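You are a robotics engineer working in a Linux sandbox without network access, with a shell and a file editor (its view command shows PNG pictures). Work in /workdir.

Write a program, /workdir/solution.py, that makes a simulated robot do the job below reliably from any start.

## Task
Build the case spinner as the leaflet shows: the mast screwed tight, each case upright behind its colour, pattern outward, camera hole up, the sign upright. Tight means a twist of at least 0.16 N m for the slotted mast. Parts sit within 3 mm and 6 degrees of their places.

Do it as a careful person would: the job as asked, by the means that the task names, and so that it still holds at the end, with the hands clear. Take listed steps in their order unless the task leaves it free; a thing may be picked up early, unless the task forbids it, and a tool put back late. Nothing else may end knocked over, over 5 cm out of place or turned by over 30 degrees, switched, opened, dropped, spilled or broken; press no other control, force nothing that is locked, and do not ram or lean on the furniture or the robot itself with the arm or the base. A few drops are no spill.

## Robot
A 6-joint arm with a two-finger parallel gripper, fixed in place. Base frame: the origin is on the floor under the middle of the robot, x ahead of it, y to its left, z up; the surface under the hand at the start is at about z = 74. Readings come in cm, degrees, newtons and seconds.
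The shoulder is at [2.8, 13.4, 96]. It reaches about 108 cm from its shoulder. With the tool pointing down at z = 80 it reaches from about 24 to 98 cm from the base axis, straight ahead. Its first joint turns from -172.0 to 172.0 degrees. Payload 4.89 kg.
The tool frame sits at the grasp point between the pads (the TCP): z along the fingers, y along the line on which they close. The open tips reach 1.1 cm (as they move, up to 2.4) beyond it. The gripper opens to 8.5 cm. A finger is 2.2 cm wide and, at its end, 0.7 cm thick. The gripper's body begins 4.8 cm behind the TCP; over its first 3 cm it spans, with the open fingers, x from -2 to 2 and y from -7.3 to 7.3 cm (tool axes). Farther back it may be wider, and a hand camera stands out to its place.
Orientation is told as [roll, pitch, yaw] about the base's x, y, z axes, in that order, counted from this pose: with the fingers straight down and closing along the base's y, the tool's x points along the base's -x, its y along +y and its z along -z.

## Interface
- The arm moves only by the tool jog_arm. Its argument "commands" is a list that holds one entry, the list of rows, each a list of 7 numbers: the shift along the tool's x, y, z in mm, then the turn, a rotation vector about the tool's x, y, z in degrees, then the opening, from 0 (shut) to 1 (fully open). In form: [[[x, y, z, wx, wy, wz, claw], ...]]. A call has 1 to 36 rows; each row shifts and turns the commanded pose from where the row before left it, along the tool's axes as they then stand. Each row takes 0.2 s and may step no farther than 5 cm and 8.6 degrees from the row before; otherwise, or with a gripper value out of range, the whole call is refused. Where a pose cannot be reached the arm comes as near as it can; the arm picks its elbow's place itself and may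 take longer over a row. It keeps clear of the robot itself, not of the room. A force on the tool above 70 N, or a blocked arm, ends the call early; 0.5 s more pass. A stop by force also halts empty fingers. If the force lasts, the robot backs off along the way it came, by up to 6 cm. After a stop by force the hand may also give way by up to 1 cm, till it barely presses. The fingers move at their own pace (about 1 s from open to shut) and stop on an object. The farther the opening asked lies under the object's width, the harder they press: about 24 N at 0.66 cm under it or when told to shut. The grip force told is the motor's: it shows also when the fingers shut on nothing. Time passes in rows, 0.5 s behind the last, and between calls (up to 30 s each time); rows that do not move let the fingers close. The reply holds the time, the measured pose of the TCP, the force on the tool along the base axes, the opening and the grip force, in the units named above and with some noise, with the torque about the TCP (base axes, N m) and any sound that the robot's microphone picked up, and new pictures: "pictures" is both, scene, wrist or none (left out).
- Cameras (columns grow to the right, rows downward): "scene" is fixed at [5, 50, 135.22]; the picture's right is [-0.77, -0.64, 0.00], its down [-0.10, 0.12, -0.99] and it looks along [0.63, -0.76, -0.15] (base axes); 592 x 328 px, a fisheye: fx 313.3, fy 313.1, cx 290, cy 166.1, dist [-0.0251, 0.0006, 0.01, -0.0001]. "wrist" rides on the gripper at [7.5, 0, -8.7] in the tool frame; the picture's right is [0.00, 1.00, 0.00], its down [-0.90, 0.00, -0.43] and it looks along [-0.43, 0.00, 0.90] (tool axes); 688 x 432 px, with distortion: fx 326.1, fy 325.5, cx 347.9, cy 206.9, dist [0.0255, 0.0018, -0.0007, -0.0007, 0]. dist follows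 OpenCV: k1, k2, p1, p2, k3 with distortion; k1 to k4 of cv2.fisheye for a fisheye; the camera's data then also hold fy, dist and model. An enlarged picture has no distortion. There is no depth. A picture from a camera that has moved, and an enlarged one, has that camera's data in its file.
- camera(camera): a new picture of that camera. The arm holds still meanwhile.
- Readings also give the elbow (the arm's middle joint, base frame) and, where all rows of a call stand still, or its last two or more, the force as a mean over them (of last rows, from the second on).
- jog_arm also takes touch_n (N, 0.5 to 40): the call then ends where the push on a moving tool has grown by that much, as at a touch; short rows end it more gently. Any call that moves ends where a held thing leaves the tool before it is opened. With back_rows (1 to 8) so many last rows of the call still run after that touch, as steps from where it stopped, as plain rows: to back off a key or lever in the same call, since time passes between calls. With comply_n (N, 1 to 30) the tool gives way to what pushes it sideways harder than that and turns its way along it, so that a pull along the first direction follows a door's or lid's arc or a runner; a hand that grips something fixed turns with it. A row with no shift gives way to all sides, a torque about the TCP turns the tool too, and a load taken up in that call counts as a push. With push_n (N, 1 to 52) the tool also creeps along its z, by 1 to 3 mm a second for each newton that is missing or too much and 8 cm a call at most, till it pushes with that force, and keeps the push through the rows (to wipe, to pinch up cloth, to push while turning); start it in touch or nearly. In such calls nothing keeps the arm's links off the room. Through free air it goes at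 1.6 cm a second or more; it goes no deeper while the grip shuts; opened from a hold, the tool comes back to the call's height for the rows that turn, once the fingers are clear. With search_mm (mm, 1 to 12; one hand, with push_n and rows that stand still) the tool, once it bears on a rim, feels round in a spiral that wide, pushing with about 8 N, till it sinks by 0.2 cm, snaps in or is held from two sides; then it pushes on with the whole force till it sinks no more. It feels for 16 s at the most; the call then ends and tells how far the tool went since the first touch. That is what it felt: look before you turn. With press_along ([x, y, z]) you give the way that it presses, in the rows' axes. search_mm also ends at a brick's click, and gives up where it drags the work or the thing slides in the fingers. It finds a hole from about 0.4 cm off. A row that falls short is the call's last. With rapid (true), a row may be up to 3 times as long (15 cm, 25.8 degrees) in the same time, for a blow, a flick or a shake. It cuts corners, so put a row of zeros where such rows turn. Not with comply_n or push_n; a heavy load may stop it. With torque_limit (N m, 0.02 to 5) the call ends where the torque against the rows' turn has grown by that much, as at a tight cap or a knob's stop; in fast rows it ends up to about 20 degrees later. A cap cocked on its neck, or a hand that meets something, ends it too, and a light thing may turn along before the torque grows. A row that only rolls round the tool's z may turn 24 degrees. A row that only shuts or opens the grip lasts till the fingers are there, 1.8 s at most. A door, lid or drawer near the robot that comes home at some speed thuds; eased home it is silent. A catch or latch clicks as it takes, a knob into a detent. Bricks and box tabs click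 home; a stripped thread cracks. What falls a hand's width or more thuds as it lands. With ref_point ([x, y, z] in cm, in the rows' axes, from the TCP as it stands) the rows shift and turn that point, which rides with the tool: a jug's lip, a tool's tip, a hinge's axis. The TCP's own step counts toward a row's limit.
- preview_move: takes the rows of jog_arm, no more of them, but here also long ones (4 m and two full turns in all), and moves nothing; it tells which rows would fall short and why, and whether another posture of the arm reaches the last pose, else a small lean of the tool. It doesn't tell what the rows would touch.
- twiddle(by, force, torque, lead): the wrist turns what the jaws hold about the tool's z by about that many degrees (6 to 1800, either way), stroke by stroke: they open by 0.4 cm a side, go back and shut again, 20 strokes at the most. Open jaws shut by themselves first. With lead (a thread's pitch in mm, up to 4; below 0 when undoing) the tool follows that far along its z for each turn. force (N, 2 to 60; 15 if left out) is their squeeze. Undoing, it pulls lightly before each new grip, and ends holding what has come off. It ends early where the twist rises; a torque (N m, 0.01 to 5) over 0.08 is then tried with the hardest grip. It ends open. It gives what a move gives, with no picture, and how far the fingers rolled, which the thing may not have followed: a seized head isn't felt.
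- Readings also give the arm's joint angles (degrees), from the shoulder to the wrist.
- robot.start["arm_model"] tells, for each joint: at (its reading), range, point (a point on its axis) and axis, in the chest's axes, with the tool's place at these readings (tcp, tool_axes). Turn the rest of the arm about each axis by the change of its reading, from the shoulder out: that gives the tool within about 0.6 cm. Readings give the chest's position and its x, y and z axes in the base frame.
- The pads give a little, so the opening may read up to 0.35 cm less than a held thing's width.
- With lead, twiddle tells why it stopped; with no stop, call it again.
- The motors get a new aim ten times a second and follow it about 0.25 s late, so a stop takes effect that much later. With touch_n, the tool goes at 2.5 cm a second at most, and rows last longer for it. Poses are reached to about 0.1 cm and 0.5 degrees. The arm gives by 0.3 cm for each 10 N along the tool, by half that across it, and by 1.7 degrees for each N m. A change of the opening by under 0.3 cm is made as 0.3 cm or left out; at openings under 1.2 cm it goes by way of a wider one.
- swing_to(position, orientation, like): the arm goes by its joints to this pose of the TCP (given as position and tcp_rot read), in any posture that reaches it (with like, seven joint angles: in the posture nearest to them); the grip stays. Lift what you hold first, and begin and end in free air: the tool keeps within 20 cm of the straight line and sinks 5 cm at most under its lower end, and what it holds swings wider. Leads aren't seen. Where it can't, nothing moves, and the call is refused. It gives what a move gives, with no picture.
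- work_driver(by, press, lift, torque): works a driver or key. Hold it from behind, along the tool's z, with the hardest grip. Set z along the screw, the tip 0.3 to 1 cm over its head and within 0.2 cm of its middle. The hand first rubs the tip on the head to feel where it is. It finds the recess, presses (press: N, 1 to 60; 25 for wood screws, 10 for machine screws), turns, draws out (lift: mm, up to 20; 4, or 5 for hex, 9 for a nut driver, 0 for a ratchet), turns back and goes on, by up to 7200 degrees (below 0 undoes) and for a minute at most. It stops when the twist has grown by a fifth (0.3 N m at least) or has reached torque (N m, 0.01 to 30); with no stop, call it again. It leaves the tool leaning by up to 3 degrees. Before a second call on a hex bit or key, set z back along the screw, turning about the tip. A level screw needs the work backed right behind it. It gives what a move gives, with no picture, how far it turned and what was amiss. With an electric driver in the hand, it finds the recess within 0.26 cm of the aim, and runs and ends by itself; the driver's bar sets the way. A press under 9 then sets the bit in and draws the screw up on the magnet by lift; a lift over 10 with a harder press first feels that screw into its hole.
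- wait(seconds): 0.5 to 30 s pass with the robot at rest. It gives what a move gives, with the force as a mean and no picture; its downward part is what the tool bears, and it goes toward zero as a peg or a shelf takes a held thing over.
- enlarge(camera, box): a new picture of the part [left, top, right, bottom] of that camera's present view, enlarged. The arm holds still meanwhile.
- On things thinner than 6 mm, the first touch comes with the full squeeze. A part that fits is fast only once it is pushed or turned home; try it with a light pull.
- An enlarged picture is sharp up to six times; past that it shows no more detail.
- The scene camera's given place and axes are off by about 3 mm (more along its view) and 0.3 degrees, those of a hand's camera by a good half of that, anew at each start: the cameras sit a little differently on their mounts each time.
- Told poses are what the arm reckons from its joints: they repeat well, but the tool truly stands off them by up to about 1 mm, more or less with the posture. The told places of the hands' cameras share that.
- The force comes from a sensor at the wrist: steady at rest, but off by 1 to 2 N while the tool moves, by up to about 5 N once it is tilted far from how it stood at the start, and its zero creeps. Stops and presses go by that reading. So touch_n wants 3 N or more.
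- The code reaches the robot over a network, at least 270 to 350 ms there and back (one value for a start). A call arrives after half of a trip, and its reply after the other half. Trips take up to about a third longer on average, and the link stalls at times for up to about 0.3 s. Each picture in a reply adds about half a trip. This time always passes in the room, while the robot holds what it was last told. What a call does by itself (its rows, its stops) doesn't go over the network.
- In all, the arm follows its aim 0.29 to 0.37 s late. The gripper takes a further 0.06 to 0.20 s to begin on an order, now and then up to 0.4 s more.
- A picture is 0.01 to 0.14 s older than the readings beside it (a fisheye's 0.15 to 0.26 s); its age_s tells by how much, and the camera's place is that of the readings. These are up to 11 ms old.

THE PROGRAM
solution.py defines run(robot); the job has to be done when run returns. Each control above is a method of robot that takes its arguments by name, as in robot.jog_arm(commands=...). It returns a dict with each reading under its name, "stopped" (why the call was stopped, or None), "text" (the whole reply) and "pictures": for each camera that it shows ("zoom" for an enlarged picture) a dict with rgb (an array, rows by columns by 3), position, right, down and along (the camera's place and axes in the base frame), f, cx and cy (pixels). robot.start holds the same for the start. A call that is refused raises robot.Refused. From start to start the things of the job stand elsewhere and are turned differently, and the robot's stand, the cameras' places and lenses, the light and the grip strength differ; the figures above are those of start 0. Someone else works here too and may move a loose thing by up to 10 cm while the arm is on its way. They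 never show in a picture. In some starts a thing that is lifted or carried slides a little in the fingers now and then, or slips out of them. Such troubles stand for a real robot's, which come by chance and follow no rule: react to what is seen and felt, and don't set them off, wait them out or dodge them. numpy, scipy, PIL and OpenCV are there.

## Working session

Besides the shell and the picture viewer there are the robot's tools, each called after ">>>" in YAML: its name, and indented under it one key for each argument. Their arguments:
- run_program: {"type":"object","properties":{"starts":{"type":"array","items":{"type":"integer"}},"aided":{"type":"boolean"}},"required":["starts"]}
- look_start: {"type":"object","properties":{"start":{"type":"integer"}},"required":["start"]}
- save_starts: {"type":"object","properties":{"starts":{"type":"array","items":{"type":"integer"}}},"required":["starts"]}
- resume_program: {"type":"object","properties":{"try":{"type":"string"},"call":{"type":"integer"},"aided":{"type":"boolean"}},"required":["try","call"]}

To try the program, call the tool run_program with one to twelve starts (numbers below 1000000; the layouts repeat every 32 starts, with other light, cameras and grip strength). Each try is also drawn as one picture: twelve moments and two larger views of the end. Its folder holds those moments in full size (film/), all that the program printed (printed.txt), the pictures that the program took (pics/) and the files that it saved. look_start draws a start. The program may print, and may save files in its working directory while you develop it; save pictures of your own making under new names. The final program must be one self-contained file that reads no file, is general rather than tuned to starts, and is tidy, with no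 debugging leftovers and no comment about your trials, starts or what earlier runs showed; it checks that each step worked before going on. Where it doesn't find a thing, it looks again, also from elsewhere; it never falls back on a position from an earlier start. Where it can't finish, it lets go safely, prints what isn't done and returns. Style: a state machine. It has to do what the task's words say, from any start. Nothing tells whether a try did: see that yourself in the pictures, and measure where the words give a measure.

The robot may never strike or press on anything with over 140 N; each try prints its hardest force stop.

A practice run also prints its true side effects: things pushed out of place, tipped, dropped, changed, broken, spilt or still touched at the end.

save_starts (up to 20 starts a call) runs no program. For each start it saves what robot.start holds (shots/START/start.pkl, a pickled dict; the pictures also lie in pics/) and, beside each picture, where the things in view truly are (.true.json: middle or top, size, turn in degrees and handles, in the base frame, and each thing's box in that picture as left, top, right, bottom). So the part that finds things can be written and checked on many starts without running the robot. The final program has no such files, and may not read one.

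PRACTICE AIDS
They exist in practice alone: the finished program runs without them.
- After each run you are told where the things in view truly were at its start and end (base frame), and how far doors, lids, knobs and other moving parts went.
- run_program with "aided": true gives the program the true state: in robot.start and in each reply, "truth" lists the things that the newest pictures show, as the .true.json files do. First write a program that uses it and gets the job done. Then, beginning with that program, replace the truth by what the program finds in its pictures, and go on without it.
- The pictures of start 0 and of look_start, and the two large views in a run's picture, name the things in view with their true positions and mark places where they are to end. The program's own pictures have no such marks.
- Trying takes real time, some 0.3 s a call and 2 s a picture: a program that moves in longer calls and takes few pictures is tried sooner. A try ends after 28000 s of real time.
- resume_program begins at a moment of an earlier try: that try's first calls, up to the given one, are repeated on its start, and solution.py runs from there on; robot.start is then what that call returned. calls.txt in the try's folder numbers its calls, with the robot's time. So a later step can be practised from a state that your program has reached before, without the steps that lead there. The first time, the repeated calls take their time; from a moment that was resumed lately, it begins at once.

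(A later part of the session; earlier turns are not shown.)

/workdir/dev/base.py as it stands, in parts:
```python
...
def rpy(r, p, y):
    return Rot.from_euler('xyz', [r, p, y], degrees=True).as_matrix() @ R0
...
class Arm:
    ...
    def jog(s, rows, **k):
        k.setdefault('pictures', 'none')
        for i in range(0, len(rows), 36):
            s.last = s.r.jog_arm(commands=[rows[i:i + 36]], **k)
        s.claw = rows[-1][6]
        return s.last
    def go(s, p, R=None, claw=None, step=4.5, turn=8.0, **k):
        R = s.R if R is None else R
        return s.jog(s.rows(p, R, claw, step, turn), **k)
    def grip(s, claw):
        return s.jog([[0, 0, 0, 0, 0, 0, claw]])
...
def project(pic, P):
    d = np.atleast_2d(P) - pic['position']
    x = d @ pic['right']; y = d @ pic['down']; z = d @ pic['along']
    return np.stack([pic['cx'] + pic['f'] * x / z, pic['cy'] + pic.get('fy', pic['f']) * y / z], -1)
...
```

View /workdir/tmp/a.png

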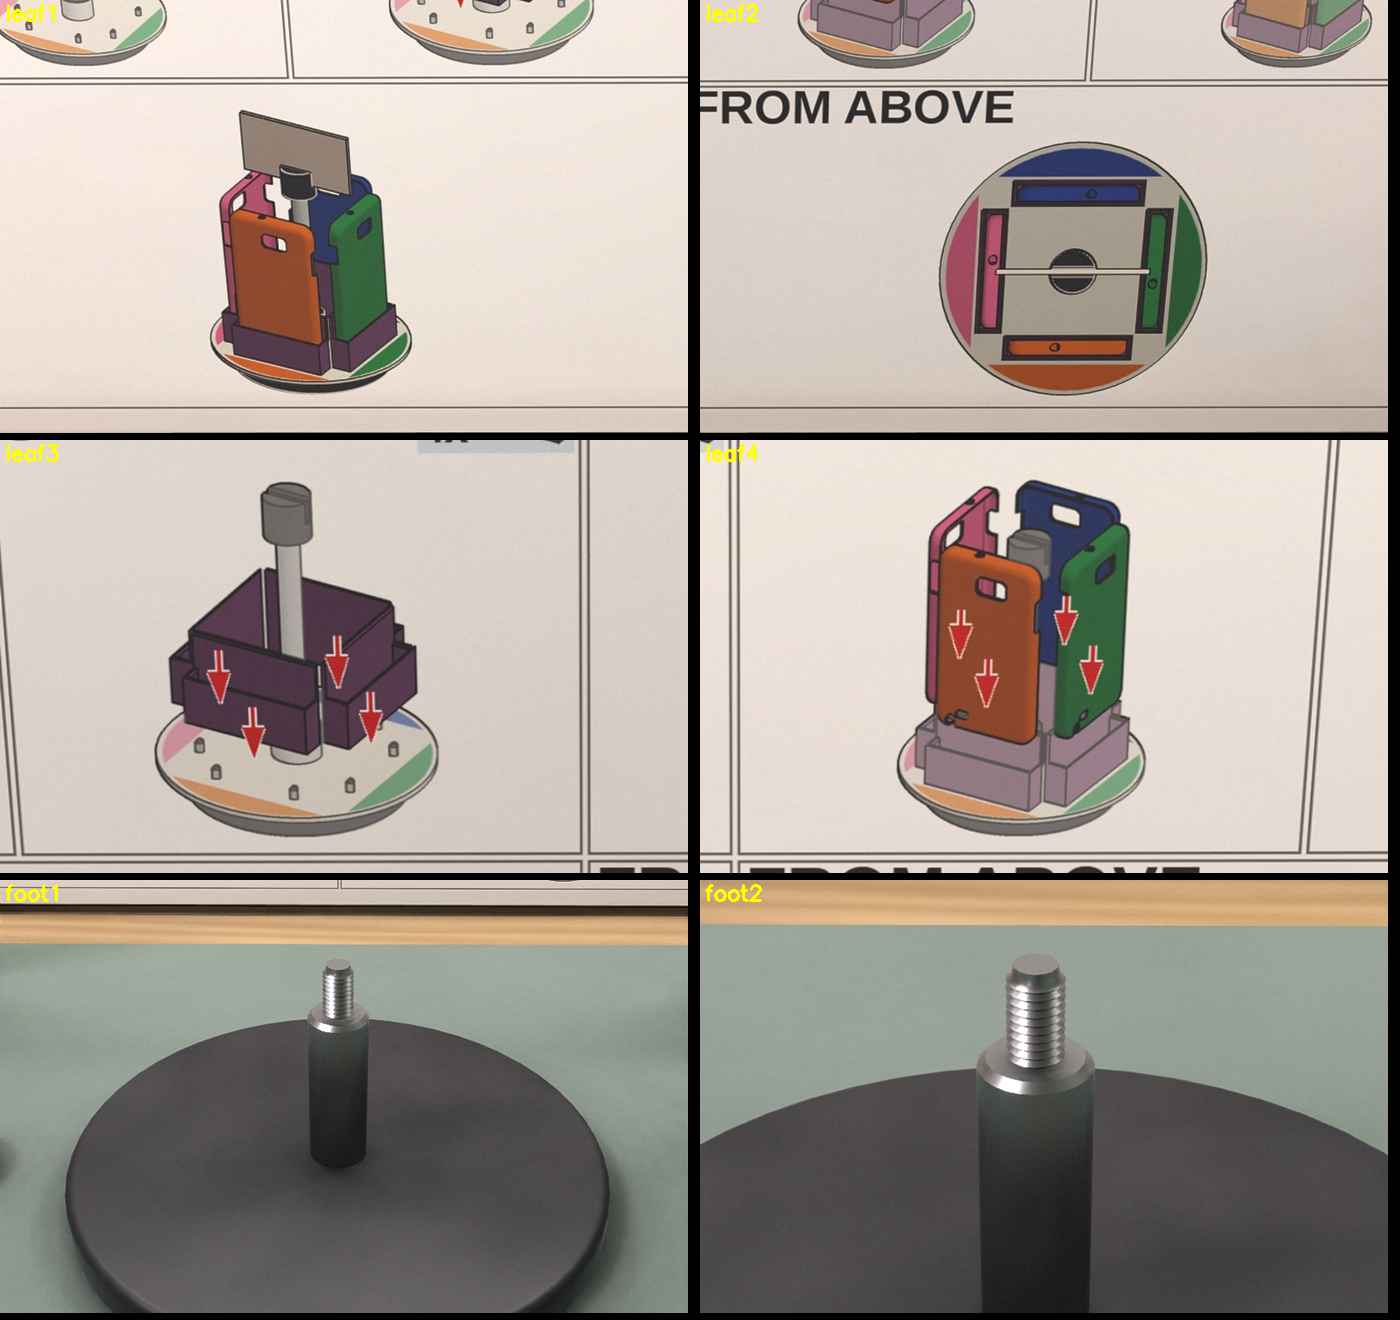

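View /workdir/tmp/b.png

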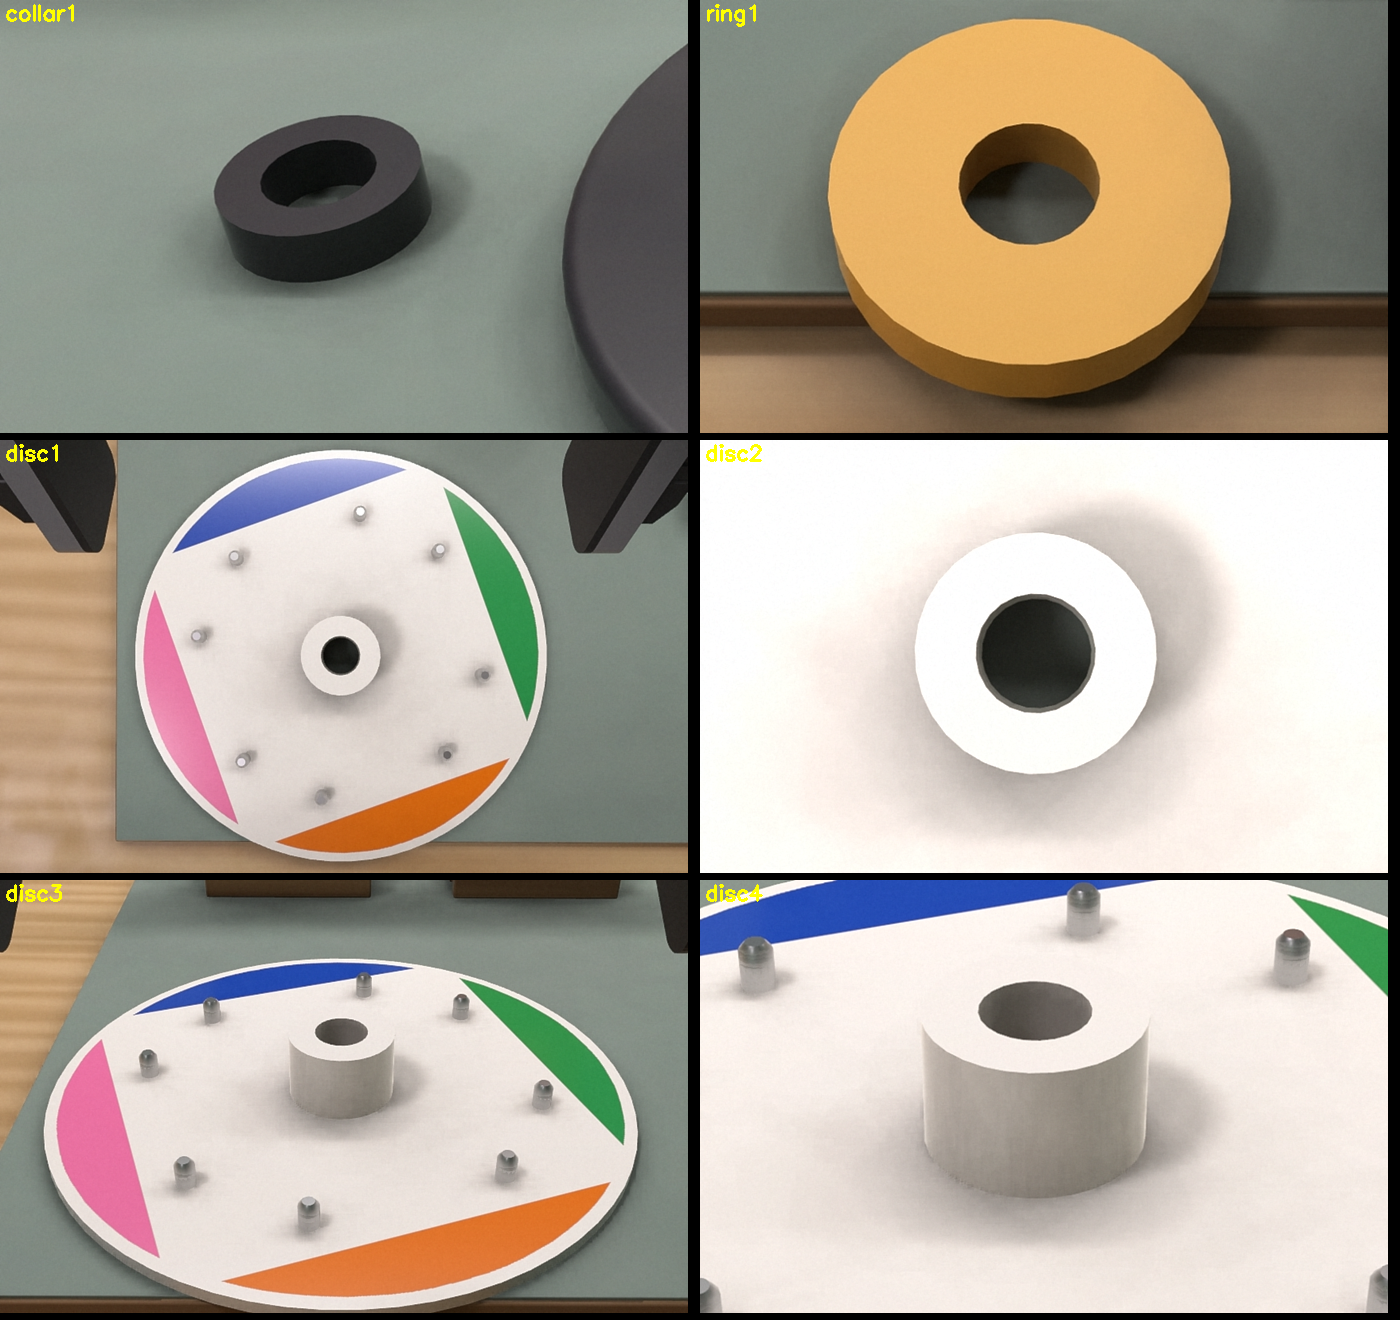

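View /workdir/tmp/c.png

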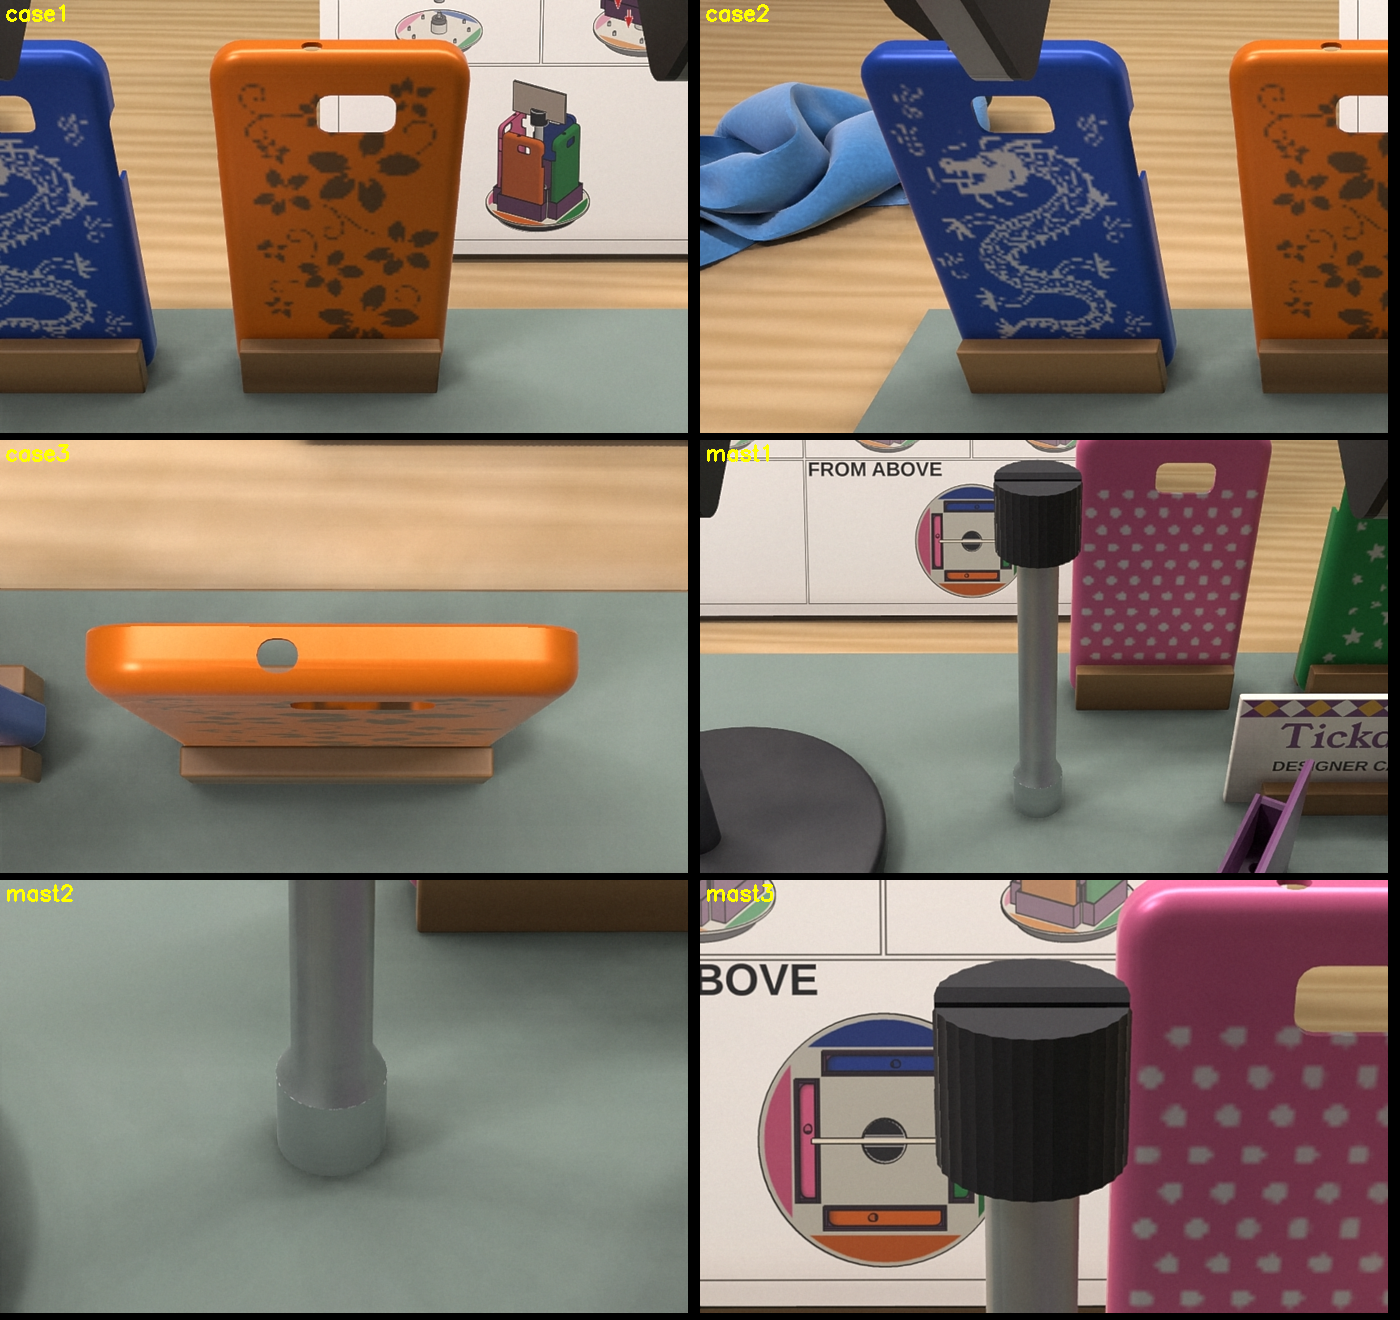

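View /workdir/tmp/d.png

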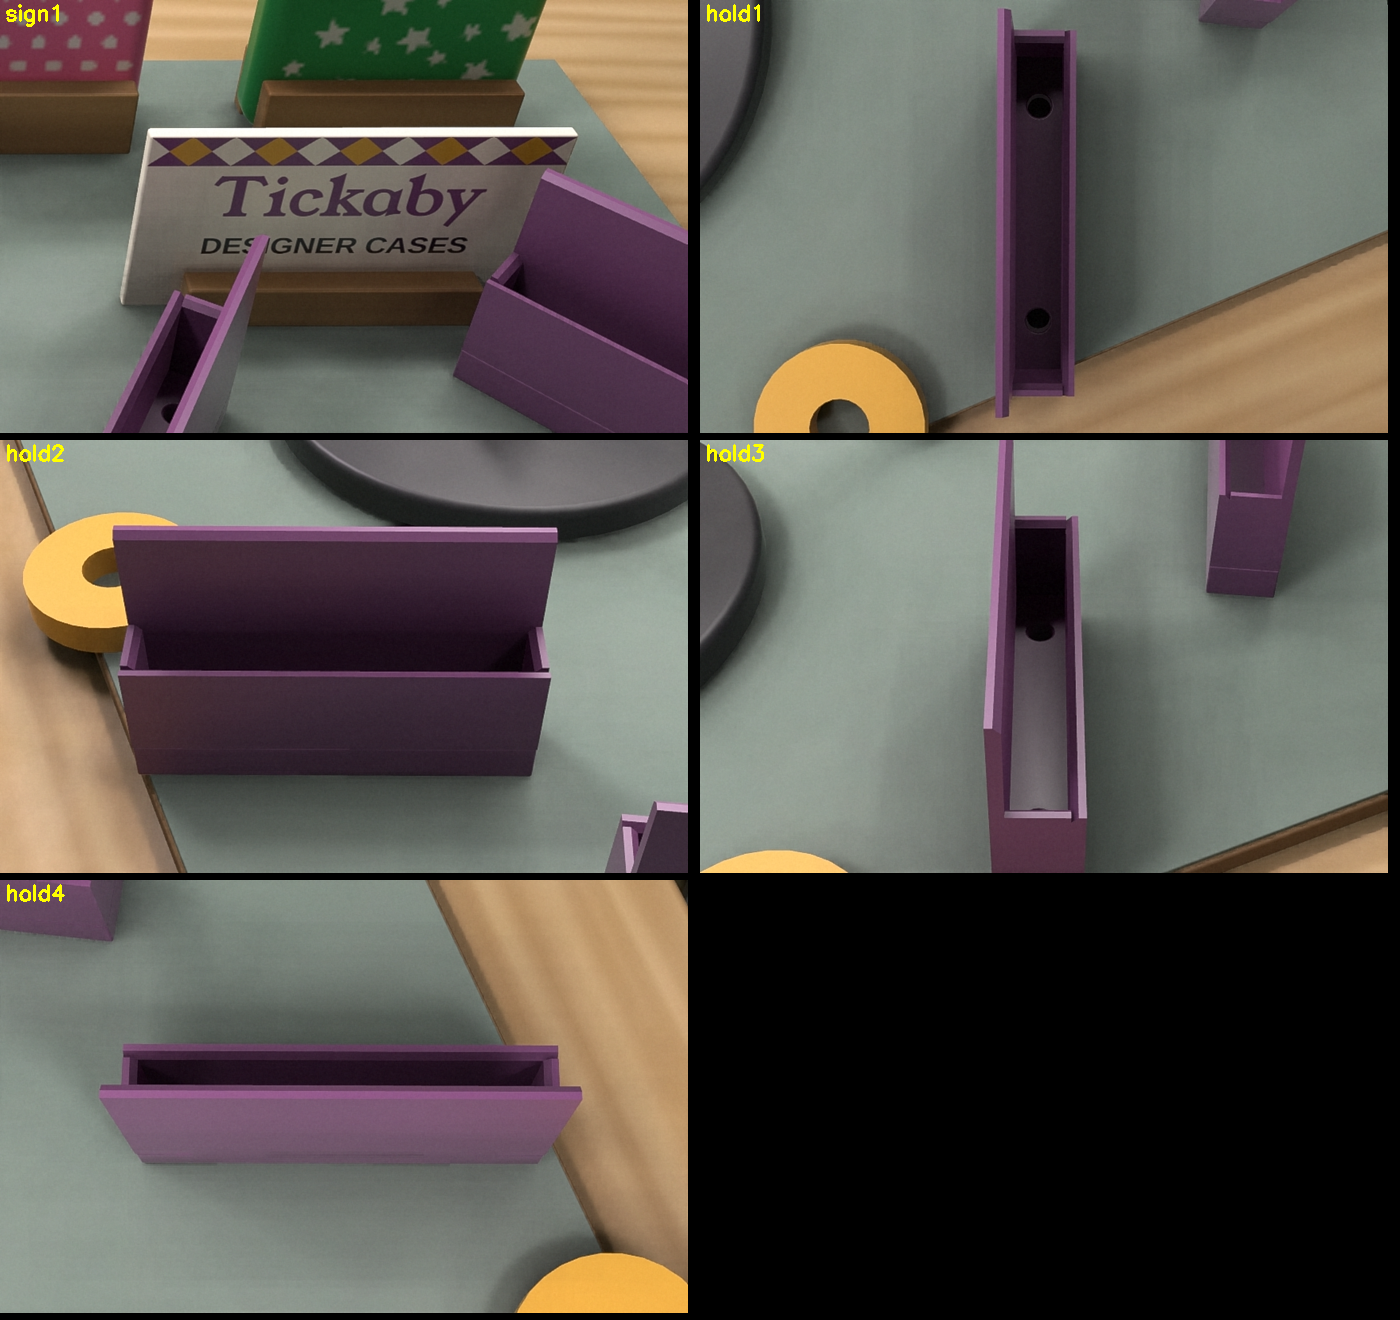

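```bash
cd /workdir; cat > tmp/meas.py <<'E'
import pickle,numpy as np
np.set_printoptions(precision=2,suppress=True)
D='runs/005_start4/'
def L(n): return pickle.load(open(D+n+'.pkl','rb'))['pictures']['zoom']
def ray(p,u,v):
    H,W=p['rgb'].shape[:2]; u=W-1-(u%700); v=H-1-(v%440)
    return p['along']+p['right']*(u-p['cx'])/p['f']+p['down']*(v-p['cy'])/p['f']
def Z(p,u,v,z):
    d=ray(p,u,v); return p['position']+d*(z-p['position'][2])/d[2]
def X(p,u,v,x):
    d=ray(p,u,v); return p['position']+d*(x-p['position'][0])/d[0]
def PL(p,u,v,P,n):
    d=ray(p,u,v); return p['position']+d*((np.array(P)-p['position'])@n)/(d@n)
if __name__=='__main__':
    p=L('foot2'); print('foot top',X(p,1036,964,64.5),'stud',X(p,1006,1020,64.5),X(p,1065,1020,64.5),'post',X(p,976,1070,64.5),X(p,1095,1070,64.5),'shoulder',X(p,1036,1056,64.5))
    p=L('foot1'); print('post base',X(p,338,1152,64.5), X(p,66,1190,64.0),X(p,610,1190,64.0))
    p=L('ring1'); print('ring',Z(p,828,195,75.7),Z(p,1231,195,75.7),Z(p,959,185,75.7),Z(p,1100,185,75.7))
    p=L('collar1'); print('collar',Z(p,214,193,75.7),Z(p,423,155,75.7),Z(p,260,184,75.7),Z(p,377,162,75.7))
    p=L('disc2'); print('hub',Z(p,915,653,77.4),Z(p,1157,653,77.4),Z(p,976,653,77.4),Z(p,1096,653,77.4))
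    p=L('disc4'); print('hub side',X(p,1035,1073,57.8-1.7),X(p,1035,1198,57.8-1.7))
    p=L('disc1'); c=Z(p,340.5,655.5,77.4); print(c)
    for uv in [(360,512),(440,549),(485,675),(447,754),(321,797),(241,762),(197,636),(235,557)]:
        q=Z(p,*uv,76.1)-c; a=np.radians(20); print('peg',q@[np.cos(a),np.sin(a),0],q@[-np.sin(a),np.cos(a),0])
    for uv in [(173,552),(405,469),(444,488),(527,721),(509,759),(276,842),(238,824),(155,591),(135,655),(547,655),(143,655)]:
        q=Z(p,*uv,75.3)-c; a=np.radians(20); print('seg',q@[np.cos(a),np.sin(a),0],q@[-np.sin(a),np.cos(a),0],np.hypot(*q[:2]))
    p=L('disc4'); 
    for nm,uv in dict(top=(1293,935),bot=(1291,980),l=(1273,968),r=(1309,968)).items(): print('peg',nm,X(p,*uv,57.8+3*np.cos(np.radians(20))+5.5*np.sin(np.radians(20))))
    p=L('mast3'); print('head',X(p,934,1000,68),X(p,1131,1000,68),X(p,1032,1039,66.4),X(p,1032,1201,66.4),X(p,986,1260,68),X(p,1078,1260,68))
    print(Z(p,1032,987,90.6),Z(p,1032,1002,90.6),Z(p,1032,1007,90.6),Z(p,1032,958,90.6),Z(p,1032,1039,90.6))
    p=L('mast2'); print('mast foot',X(p,276,1085,68),X(p,386,1085,68),X(p,331,1108,67),X(p,331,1176,67),X(p,331,1050,67.2))
    a=np.radians(-23); ex=np.array([np.cos(a),np.sin(a),0]); ey=np.array([-np.sin(a),np.cos(a),0]); c=np.array([53.5,4.6,74.8])
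    def loc(P): return np.array([(P-c)@ex,(P-c)@ey,P[2]-74.8])
    p=L('hold2')
    for uv in [(120,677),(550,679),(139,773),(532,776),(140,749)]: print('front',loc(PL(p,*uv,c-0.95*ey,ey)))
    for uv in [(113,527),(557,529),(114,540),(128,626)]: print('back',loc(PL(p,*uv,c+0.75*ey,ey)))
    p=L('hold1')
    for uv in [(998,9),(1006,9),(1011,15),(996,416),(1004,416)]: print('top',loc(Z(p,*uv,80.8)))
    for uv in [(1076,31),(1070,31),(1063,42),(1017,42),(1074,395),(1063,384)]: print('low',loc(Z(p,*uv,78.3)))
    for uv in [(1039,106),(1026,106),(1052,106),(1038,319)]: print('hole',loc(Z(p,*uv,75.8)))
    p=L('case3'); print('case',Z(p,86,650,89),Z(p,578,650,89),Z(p,330,623,89.7),Z(p,330,696,89.3), 'rack',Z(p,180,776,77.2),Z(p,493,776,77.2),Z(p,330,747,77.2))
    p=L('case1'); print('case',X(p,210,75,75.5),X(p,470,75,75.5),'hole',X(p,317,96,75.5),X(p,396,132,75.5))
    p=L('sign1'); print('rack',X(p,184,291,67.1),X(p,486,291,67.1),X(p,300,325,67.1))
E
python3 tmp/meas.py
```

```text
foot top [64.5  16.71 82.02] stud [64.5  17.11 81.17] [64.5  16.32 81.17] post [64.5  17.53 80.39] [64.5 15.9 80.4] shoulder [64.5  16.71 80.62]
post base [64.5  16.71 76.01] [64.   24.51 75.  ] [64.    8.9  75.03]
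ring [49.98 14.72 75.7 ] [49.98  9.89 75.7 ] [50.12 13.15 75.7 ] [50.12 11.46 75.7 ]
collar [64.61 29.89 75.7 ] [65.58 26.98 75.7 ] [64.84 29.27 75.7 ] [65.39 27.65 75.7 ]
hub [57.82 47.79 77.4 ] [57.83 44.37 77.4 ] [57.82 46.93 77.4 ] [57.83 45.23 77.4 ]
hub side [56.1  46.08 77.47] [56.1  46.07 75.27]
[57.8  46.06 77.4 ]
peg 5.781759819259537 -3.0078800659901415
peg 2.9941654797553046 -5.828061081943367
peg -3.0208246122473605 -5.807815326812505
peg -5.7810016493944385 -2.997849795918129
peg -5.682730087853516 2.9832395498755817
peg -2.9866855808223494 5.835989764022654
peg 3.0161677838541086 5.7834837633814935
peg 5.7833469091584 2.9712971719409107
seg 7.136343163226774 5.678123299116584 9.119675320059597
seg 7.110092035858333 -5.720050341018238 9.125370384930081
seg 5.670886246154953 -7.117602507255708 9.10050637426963
seg -5.7558681918793475 -7.068029630856277 9.115210447650167
seg -7.123904250032006 -5.691323126032431 9.118178035580115
seg -7.089010253860772 5.727563873566685 9.113674028904555
seg -5.71398163373072 7.09884431096275 9.112802898225123
seg 5.719795468634757 7.071991841930934 9.095555442926639
seg 3.246492601329146 8.943072029183071 9.514108025960262
seg -3.2029233624698463 -8.971131452681634 9.525750238545456
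seg 3.1210564512021235 8.594654632945915 9.143800174501248
peg top [62.5  41.65 76.17]
peg bot [62.5  41.62 75.27]
peg l [62.5  41.95 75.51]
peg r [62.5  41.32 75.52]
head [68.    4.29 90.69] [68.    1.16 90.68] [66.4   2.74 90.74] [66.4   2.75 87.93] [68.    3.54 85.89] [68.    1.95 85.88]
[68.71  2.73 90.6 ] [68.11  2.74 90.6 ] [67.91  2.74 90.6 ] [69.94  2.73 90.6 ] [66.7   2.74 90.6 ]
mast foot [68.    3.87 76.32] [68.    1.67 76.3 ] [67.    2.77 76.63] [67.    2.78 74.78] [67.2   2.77 77.95]
front [-4.79 -0.95  3.62]
front [ 4.42 -0.95  3.59]
front [-4.79 -0.95  0.38]
front [ 4.43 -0.95  0.3 ]
front [-4.66 -0.95  1.25]
back [-4.81  0.75  6.34]
back [4.42 0.75 6.32]
back [-4.83  0.75  5.99]
back [-4.87  0.75  3.51]
top [4.67 1.07 6.  ]
top [4.67 0.89 6.  ]
top [4.53 0.77 6.  ]
top [-4.65  1.09  6.  ]
top [-4.65  0.91  6.  ]
low [ 4.64 -0.8   3.5 ]
low [ 4.64 -0.65  3.5 ]
low [ 4.36 -0.47  3.5 ]
low [4.36 0.7  3.5 ]
low [-4.64 -0.78  3.5 ]
low [-4.36 -0.49  3.5 ]
hole [3.   0.15 1.  ]
hole [3.   0.51 1.  ]
hole [ 3.   -0.22  1.  ]
hole [-2.97  0.16  1.  ]
case [75.83 40.93 89.  ] [75.85 32.46 89.  ] [76.18 36.72 89.7 ] [75.   36.72 89.3 ] rack [74.64 40.69 77.2 ] [74.66 32.71 77.2 ] [75.4  36.87 77.2 ]
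case [75.5  40.97 88.84] [75.5  32.42 88.82] hole [75.5  37.47 88.06] [75.5  34.78 86.68]
rack [67.1  -7.17 76.12] [ 67.1  -15.39  76.08] [ 67.1  -10.58  74.81]
```

```bash
cd /workdir
cat > dev/e1.py <<'E'
def run(robot):
    a = Arm(robot)
    sc = robot.start['pictures']['scene']
    P = np.array([35., 20, 128])
    a.go(P, rpy(0,0,0))
    def shot(name):
        d = P + [0,0,7] - sc['position']
        x, y, z = d @ sc['right'], d @ sc['down'], d @ sc['along']
        r = math.hypot(x, y); th = math.atan2(r, z)
        u, v = sc['cx'] + sc['f'] * th * x / r, sc['cy'] + sc['f'] * th * y / r
        rep = robot.enlarge(camera='scene', box=[int(u-135), int(v-80), int(u+135), int(v+80)])
        rep['arm'] = {k: v for k, v in a.last.items()}
        pickle.dump(rep, open(name + '.pkl', 'wb'))
    for yaw in (-45, 45, 135):
        a.go(P, rpy(0,0,yaw), 1.0); a.grip(1.0); shot(f'g{yaw}o')
        if yaw==45:
            pickle.dump(dict(robot.camera(camera='wrist'), arm=a.last), open('wo.pkl','wb'))
        a.grip(0.18); print(a.last['width']); shot(f'g{yaw}c')
        if yaw==45:
            pickle.dump(dict(robot.camera(camera='wrist'), arm=a.last), open('wc.pkl','wb'))
    a.go([50,10,105], rpy(0,0,0))
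    print(a.last['text'])
    for i in range(4):
        a.jog([[0,0,0,0,0,0,0.18]]); print(a.last['position'], a.last['tcp_rot'], a.last['wrist_force'], a.last['time'])
    for i in range(4):
        a.jog([[1,0,0,0,0,0,0.18]]); print(a.last['position'], a.last['tcp_rot'], a.last['wrist_force'], a.last['time'])
    print(robot.preview_move(commands=[[[-450,300,0,0,0,0,0.2]]]))
    print(a.last.keys())
E
cat dev/base.py dev/e1.py > solution.py
```

```text
(no output)
```

>>> run_program:
  starts: [4]
  aided: true

```text
start 4: the program ran to its end; ended at 41 s after 28 calls; force stops 0; side effects: none; picture: runs/006_start4/film.png
truly, at the start (base frame, cm): wide bearing ring middle [50.1, 12.1, 75.2], turned 50.0 degrees; small collar middle [65.0, 28.1, 75.2], turned 17.0 degrees; case holder middle [53.5, 4.6, 77.8], turned -23.0 degrees; orange flower case middle [75.8, 36.5, 82.3], turned -90.0 degrees; case holder middle [51.6, -17.6, 77.8], turned -136.0 degrees; green star case middle [75.8, -15.5, 82.3], turned -90.0 degrees; case holder middle [60.4, -4.9, 77.8], turned 151.0 degrees; blue dragon case middle [75.8, 48.5, 82.3], turned -90.0 degrees; case holder middle [62.5, -18.2, 77.8], turned -136.0 degrees; pink dotted case middle [75.8, -3.5, 82.3], turned -90.0 degrees; spinner disc middle [57.8, 45.9, 76.1], turned -70.0 degrees; shop sign middle [68.0, -11.5, 77.8], turned -90.0 degrees; slotted mast middle [68.0, 2.5, 82.7], turned -90.0 degrees; spinner foot middle [64.5, 16.5, 78.4], turned -90.0 degrees; spinner work mat middle [64.5, 16.5, 75.6], turned -90.0 degrees; leaflet middle [94.0, 16.5, 87.3], turned -90.0 degrees
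truly, at the end (base frame, cm): wide bearing ring middle [50.1, 12.1, 75.2], turned 50.0 degrees; small collar middle [65.0, 28.1, 75.2], turned 17.0 degrees; case holder middle [53.5, 4.6, 77.8], turned -23.0 degrees; orange flower case middle [75.8, 36.5, 82.3], turned -90.0 degrees; case holder middle [51.6, -17.6, 77.8], turned -136.0 degrees; green star case middle [75.8, -15.5, 82.3], turned -90.0 degrees; case holder middle [60.4, -4.9, 77.8], turned 151.0 degrees; blue dragon case middle [75.8, 48.5, 82.3], turned -90.0 degrees; case holder middle [62.5, -18.2, 77.8], turned -136.0 degrees; pink dotted case middle [75.8, -3.5, 82.3], turned -90.0 degrees; spinner disc middle [57.8, 45.9, 76.1], turned -70.0 degrees; shop sign middle [68.0, -11.5, 77.8], turned -90.0 degrees; slotted mast middle [68.0, 2.5, 82.7], turned -90.0 degrees; spinner foot middle [64.5, 16.5, 78.4], turned -90.0 degrees; spinner work mat middle [64.5, 16.5, 75.6], turned -90.0 degrees
ast pose from here)', 'would fall short': 'row 1 (row 1: joint 3 at its end (1 is at the shoulder); short by 11.5 cm and 0.0 degrees; no clear posture reaches the last pose from here)', 'truth': [{'name': 'wide bearing ring', 'centre': [50.1, 12.1, 75.2], 'size': [4.8, 4.6, 0.9], 'yaw': 50.0, 'tilt': 0, 'foot_top_z': [74.8, 75.7]}, {'name': 'small collar', 'centre': [65.0, 28.1, 75.2], 'size': [3.0, 2.9, 0.9], 'yaw': 17.0, 'tilt': 0, 'foot_top_z': [74.8, 75.7]}, {'name': 'case holder', 'centre': [53.5, 4.6, 77.8], 'size': [9.3, 1.9, 6.0], 'yaw': -23.0, 'tilt': 0, 'foot_top_z': [74.8, 80.8]}, {'name': 'orange flower case', 'centre': [75.8, 36.5, 82.3], 'size': [8.6, 14.9, 1.2], 'yaw': -90.0, 'tilt': 92, 'foot_top_z': [74.8, 89.7]}, {'name': 'case holder', 'centre': [51.6, -17.6, 77.8], 'size': [9.3, 1.9,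 6.0], 'yaw': -136.0, 'tilt': 0, 'foot_top_z': [74.8, 80.8]}, {'name': 'green star case', 'centre': [75.8, -15.5, 82.3], 'size': [8.6, 14.9, 1.2], 'yaw': -90.0, 'tilt': 92, 'foot_top_z': [74.8, 89.7]}, {'name': 'case holder', 'centre': [60.4, -4.9, 77.8], 'size': [9.3, 1.9, 6.0], 'yaw': 151.0, 'tilt': 0, 'foot_top_z': [74.8, 80.8]}, {'name': 'blue dragon case', 'centre': [75.8, 48.5, 82.3], 'size': [8.6, 14.9, 1.2], 'yaw': -90.0, 'tilt': 92, 'foot_top_z': [74.8, 89.7]}, {'name': 'case holder', 'centre': [62.5, -18.2, 77.8], 'size': [9.3, 1.9, 6.0], 'yaw': -136.0, 'tilt': 0, 'foot_top_z': [74.8, 80.8]}, {'name': 'pink dotted case', 'centre': [75.8, -3.5, 82.3], 'size': [8.6, 14.9, 1.2], 'yaw': -90.0, 'tilt': 92, 'foot_top_z': [74.8, 89.7]}, {'name': 'spinner disc', 'centre': [57.8, 45.9, 76.1], 'size': [19.0, 19.0, 2.6], 'yaw': -70.0, 'tilt': 0, 'foot_top_z': [74.8, 77.4]}, {'name': 'shop sign', 'centre': [68.0, -11.5, 77.8], 'size': [11.0, 0.4, 6.0], 'yaw': -90.0, 'tilt': 0, 'foot_top_z': [74.8, 80.8]}, {'name': 'slotted mast', 'centre': [68.0, 2.5, 82.7], 'size': [3.2, 3.2, 15.8], 'yaw': -90.0, 'tilt': 0, 'foot_top_z': [74.8, 90.6]}, {'name': 'spinner foot', 'centre': [64.5, 16.5, 78.4], 'size': [15.2, 15.2, 7.1], 'yaw': -90.0, 'tilt': 0, 'foot_top_z': [74.8, 81.9]}, {'name': 'spinner work mat', 'centre': [64.5, 16.5, 75.6], 'size': [80.0, 31.0, 3.2], 'yaw': -90.0, 'tilt': 0, 'foot_top_z': [74.0, 77.2]}], 'pictures': {}}
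dict_keys(['stopped', 'text', 'time', 'position', 'tcp_rot', 'wrist_force', 'wrist_torque', 'width', 'grasp_force', 'joint angles', 'elbow', "joints allow a turn about the tool's z of", 'chest position', 'chest axes', 'truth', 'pictures'])
```

```bash
cd /workdir; tail -n +1 runs/006_start4/printed.txt | cut -c1-330 | grep -v '^chest\|^elbow'; python3 - <<'E'
import pickle,cv2,numpy as np
ims=[]
for n in ['g-45o','g-45c','g45o','g45c','g135o','g135c']:
    r=pickle.load(open(f'runs/006_start4/{n}.pkl','rb'))
    im=r['pictures']['zoom']['rgb'][:,:,::-1]
    im=(255*(im/255.)**0.55).astype(np.uint8)
    print(im.shape, r['pictures']['zoom']['f'])
    h,w=im.shape[:2]
    ims.append(cv2.resize(im[:,w//2-160:w//2+160],(560,560)))
cv2.imwrite('tmp/a.png',np.vstack([np.hstack(ims[0::2]),np.hstack(ims[1::2])]))
E
```

```text
1.56
1.56
1.56
time: 30.4
position: [50.0, 9.86, 105.01]
tcp_rot: [-0.2, -0.1, -0.2]
wrist_force: [-0.1, 0.3, 0.3]
wrist_torque: [-0.05, 0.01, 0.03]
width: 1.56
grasp_force: 0.0
joint angles: [-4.6, -6.9, 0.0, 110.2, 103.4, 90.1, -4.4]
joints allow a turn about the tool's z of: [180.0, -170.0]
[49.98, 9.88, 105.0] [-0.2, 0.1, 0.0] [-0.1, 0.3, 0.0] 31.6
[49.98, 9.88, 105.0] [-0.2, 0.1, 0.0] [0.1, 0.4, 0.0] 32.9
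[49.98, 9.88, 105.0] [-0.2, 0.1, 0.0] [0.1, 0.3, 0.0] 34.0
[49.98, 9.88, 105.0] [-0.2, 0.1, 0.0] [-0.1, 0.3, 0.1] 35.2
[49.85, 9.85, 104.98] [-0.2, 0.1, 0.0] [0.4, 0.2, 0.1] 36.5
[49.79, 9.91, 104.98] [-0.2, 0.1, 0.0] [0.2, 0.1, -0.1] 37.6
[49.67, 9.86, 104.97] [-0.2, 0.1, 0.0] [0.4, 0.4, -0.2] 38.9
[49.57, 9.82, 104.97] [-0.2, 0.1, 0.0] [1.0, 0.0, -0.1] 40.1
{'stopped': None, 'text': 'would fall short: row 1 (row 1: joint 3 at its end (1 is at the shoulder); short by 11.5 cm and 0.0 degrees; no clear posture reaches the last pose from here)', 'would fall short': 'row 1 (row 1: joint 3 at its end (1 is at the shoulder); short by 11.5 cm and 0.0 degrees; no clear posture reaches the l
dict_keys(['stopped', 'text', 'time', 'position', 'tcp_rot', 'wrist_force', 'wrist_torque', 'width', 'grasp_force', 'joint angles', 'elbow', "joints allow a turn about the tool's z of", 'chest position', 'chest axes', 'truth', 'pictures'])
(592, 592, 3) 605.9
(592, 592, 3) 605.9
(592, 592, 3) 605.9
(592, 592, 3) 605.9
(592, 592, 3) 605.9
(592, 592, 3) 605.9
```

View /workdir/tmp/a.png

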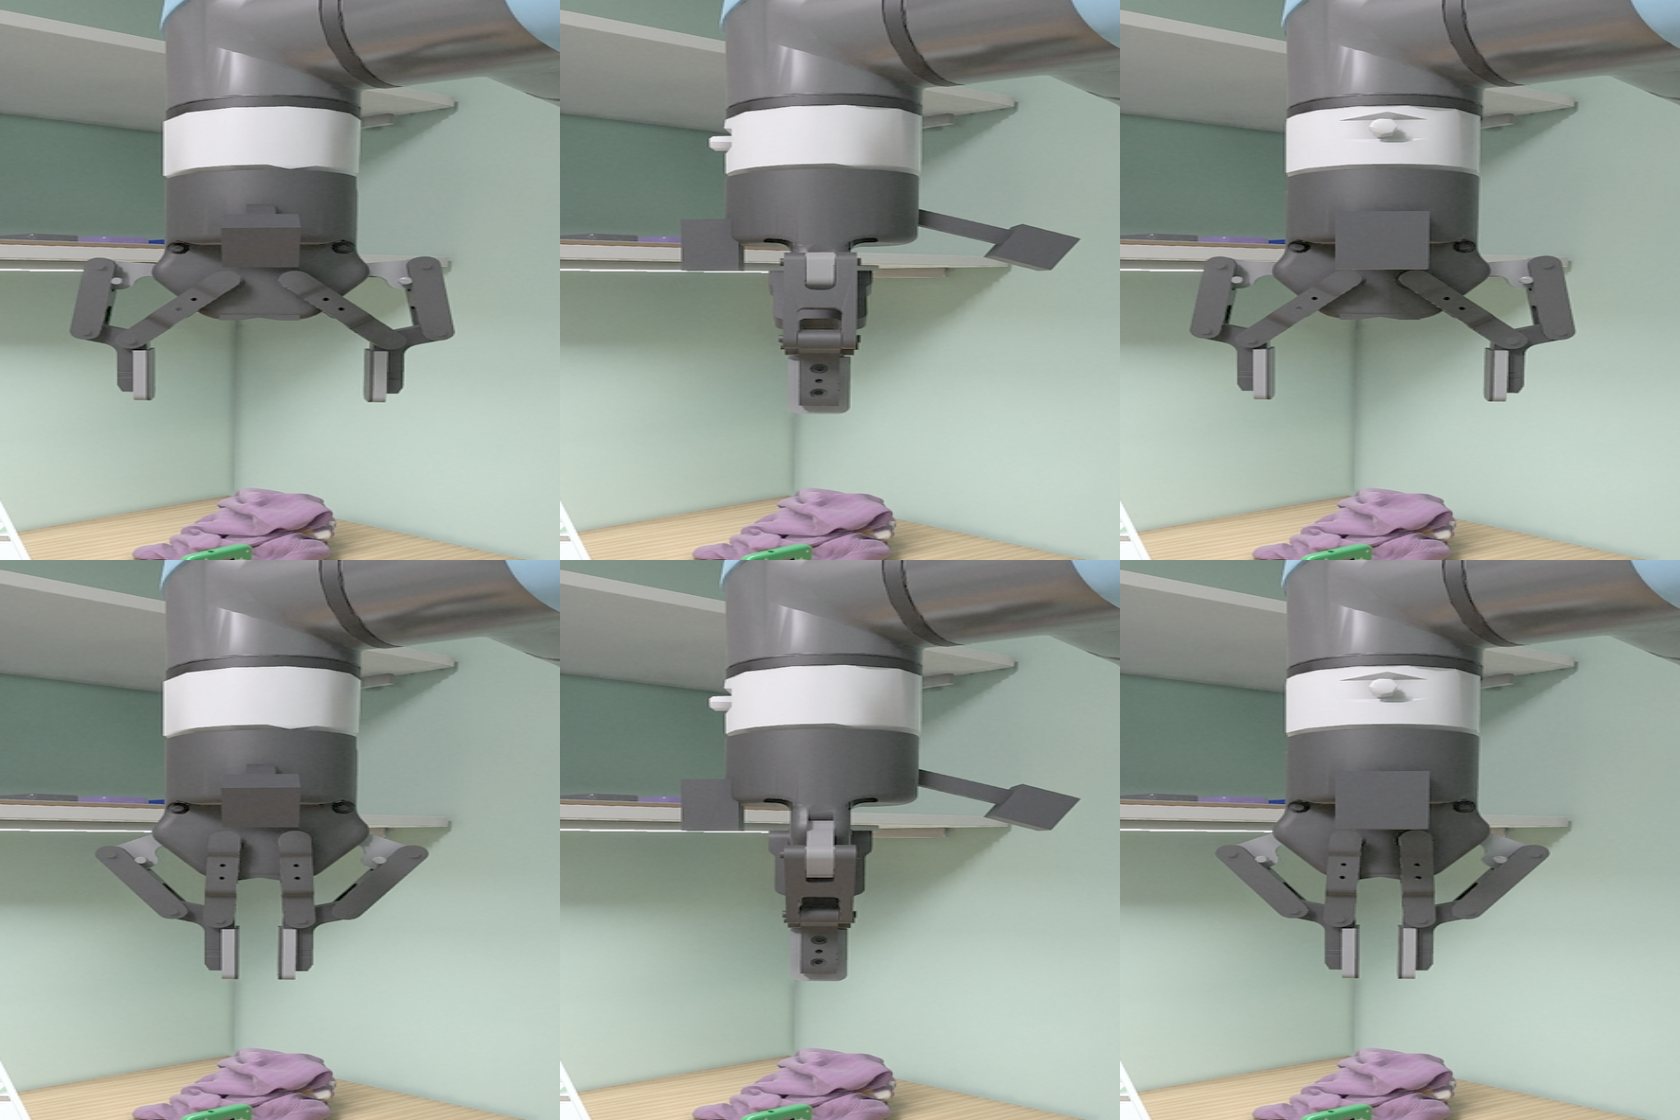

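```bash
cd /workdir; cat > tmp/g.py <<'E'
import pickle,cv2,numpy as np,sys
sys.path.insert(0,'dev'); from base import *
ims=[]
S=30
for n,ax in [('g-45o',1),('g45o',0),('g-45c',1),('g45c',0)]:
    r=pickle.load(open(f'runs/006_start4/{n}.pkl','rb')); p=r['pictures']['zoom']; a=r['arm']
    R=rpy(*a['tcp_rot']); t=np.array(a['position'])
    u,v=np.meshgrid(np.arange(-9*S,12*S)/S,np.arange(-17*S,4*S)/S)
    P=t+u[...,None]*R[:,ax]+v[...,None]*R[:,2]
    uv=project(p,P.reshape(-1,3)).reshape(*u.shape,2).astype(np.float32)
    im=cv2.remap(p['rgb'][:,:,::-1],uv[...,0],uv[...,1],cv2.INTER_CUBIC)
    im=(255*(im/255.)**0.55).astype(np.uint8).copy()
    o=im.copy()
    for k in range(-9,12):
        cv2.line(o,((k+9)*S,0),((k+9)*S,21*S),(0,0,255) if k==0 else (255,0,0),1)
    for k in range(-17,4):
        cv2.line(o,(0,(k+17)*S),(21*S,(k+17)*S),(0,0,255) if k==0 else (255,0,0),1)
    im=cv2.addWeighted(im,0.7,o,0.3,0)
    for k in range(-8,12,2): cv2.putText(im,str(k),((k+9)*S-6,21*S-4),0,0.4,(0,0,0))
    for k in range(-16,4,2): cv2.putText(im,str(k),(0,(k+17)*S+4),0,0.4,(0,0,0))
    ims.append(im)
cv2.imwrite('tmp/a.png',np.vstack([np.hstack(ims[:2]),np.hstack(ims[2:])]))
ims=[]
for n in ('wo','wc'):
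    r=pickle.load(open(f'runs/006_start4/{n}.pkl','rb')); ims.append((255*(r['pictures']['wrist']['rgb'][:,:,::-1]/255.)**0.6).astype(np.uint8))
cv2.imwrite('tmp/b.png',np.hstack(ims))
E
python3 tmp/g.py
```

```text
(no output)
```

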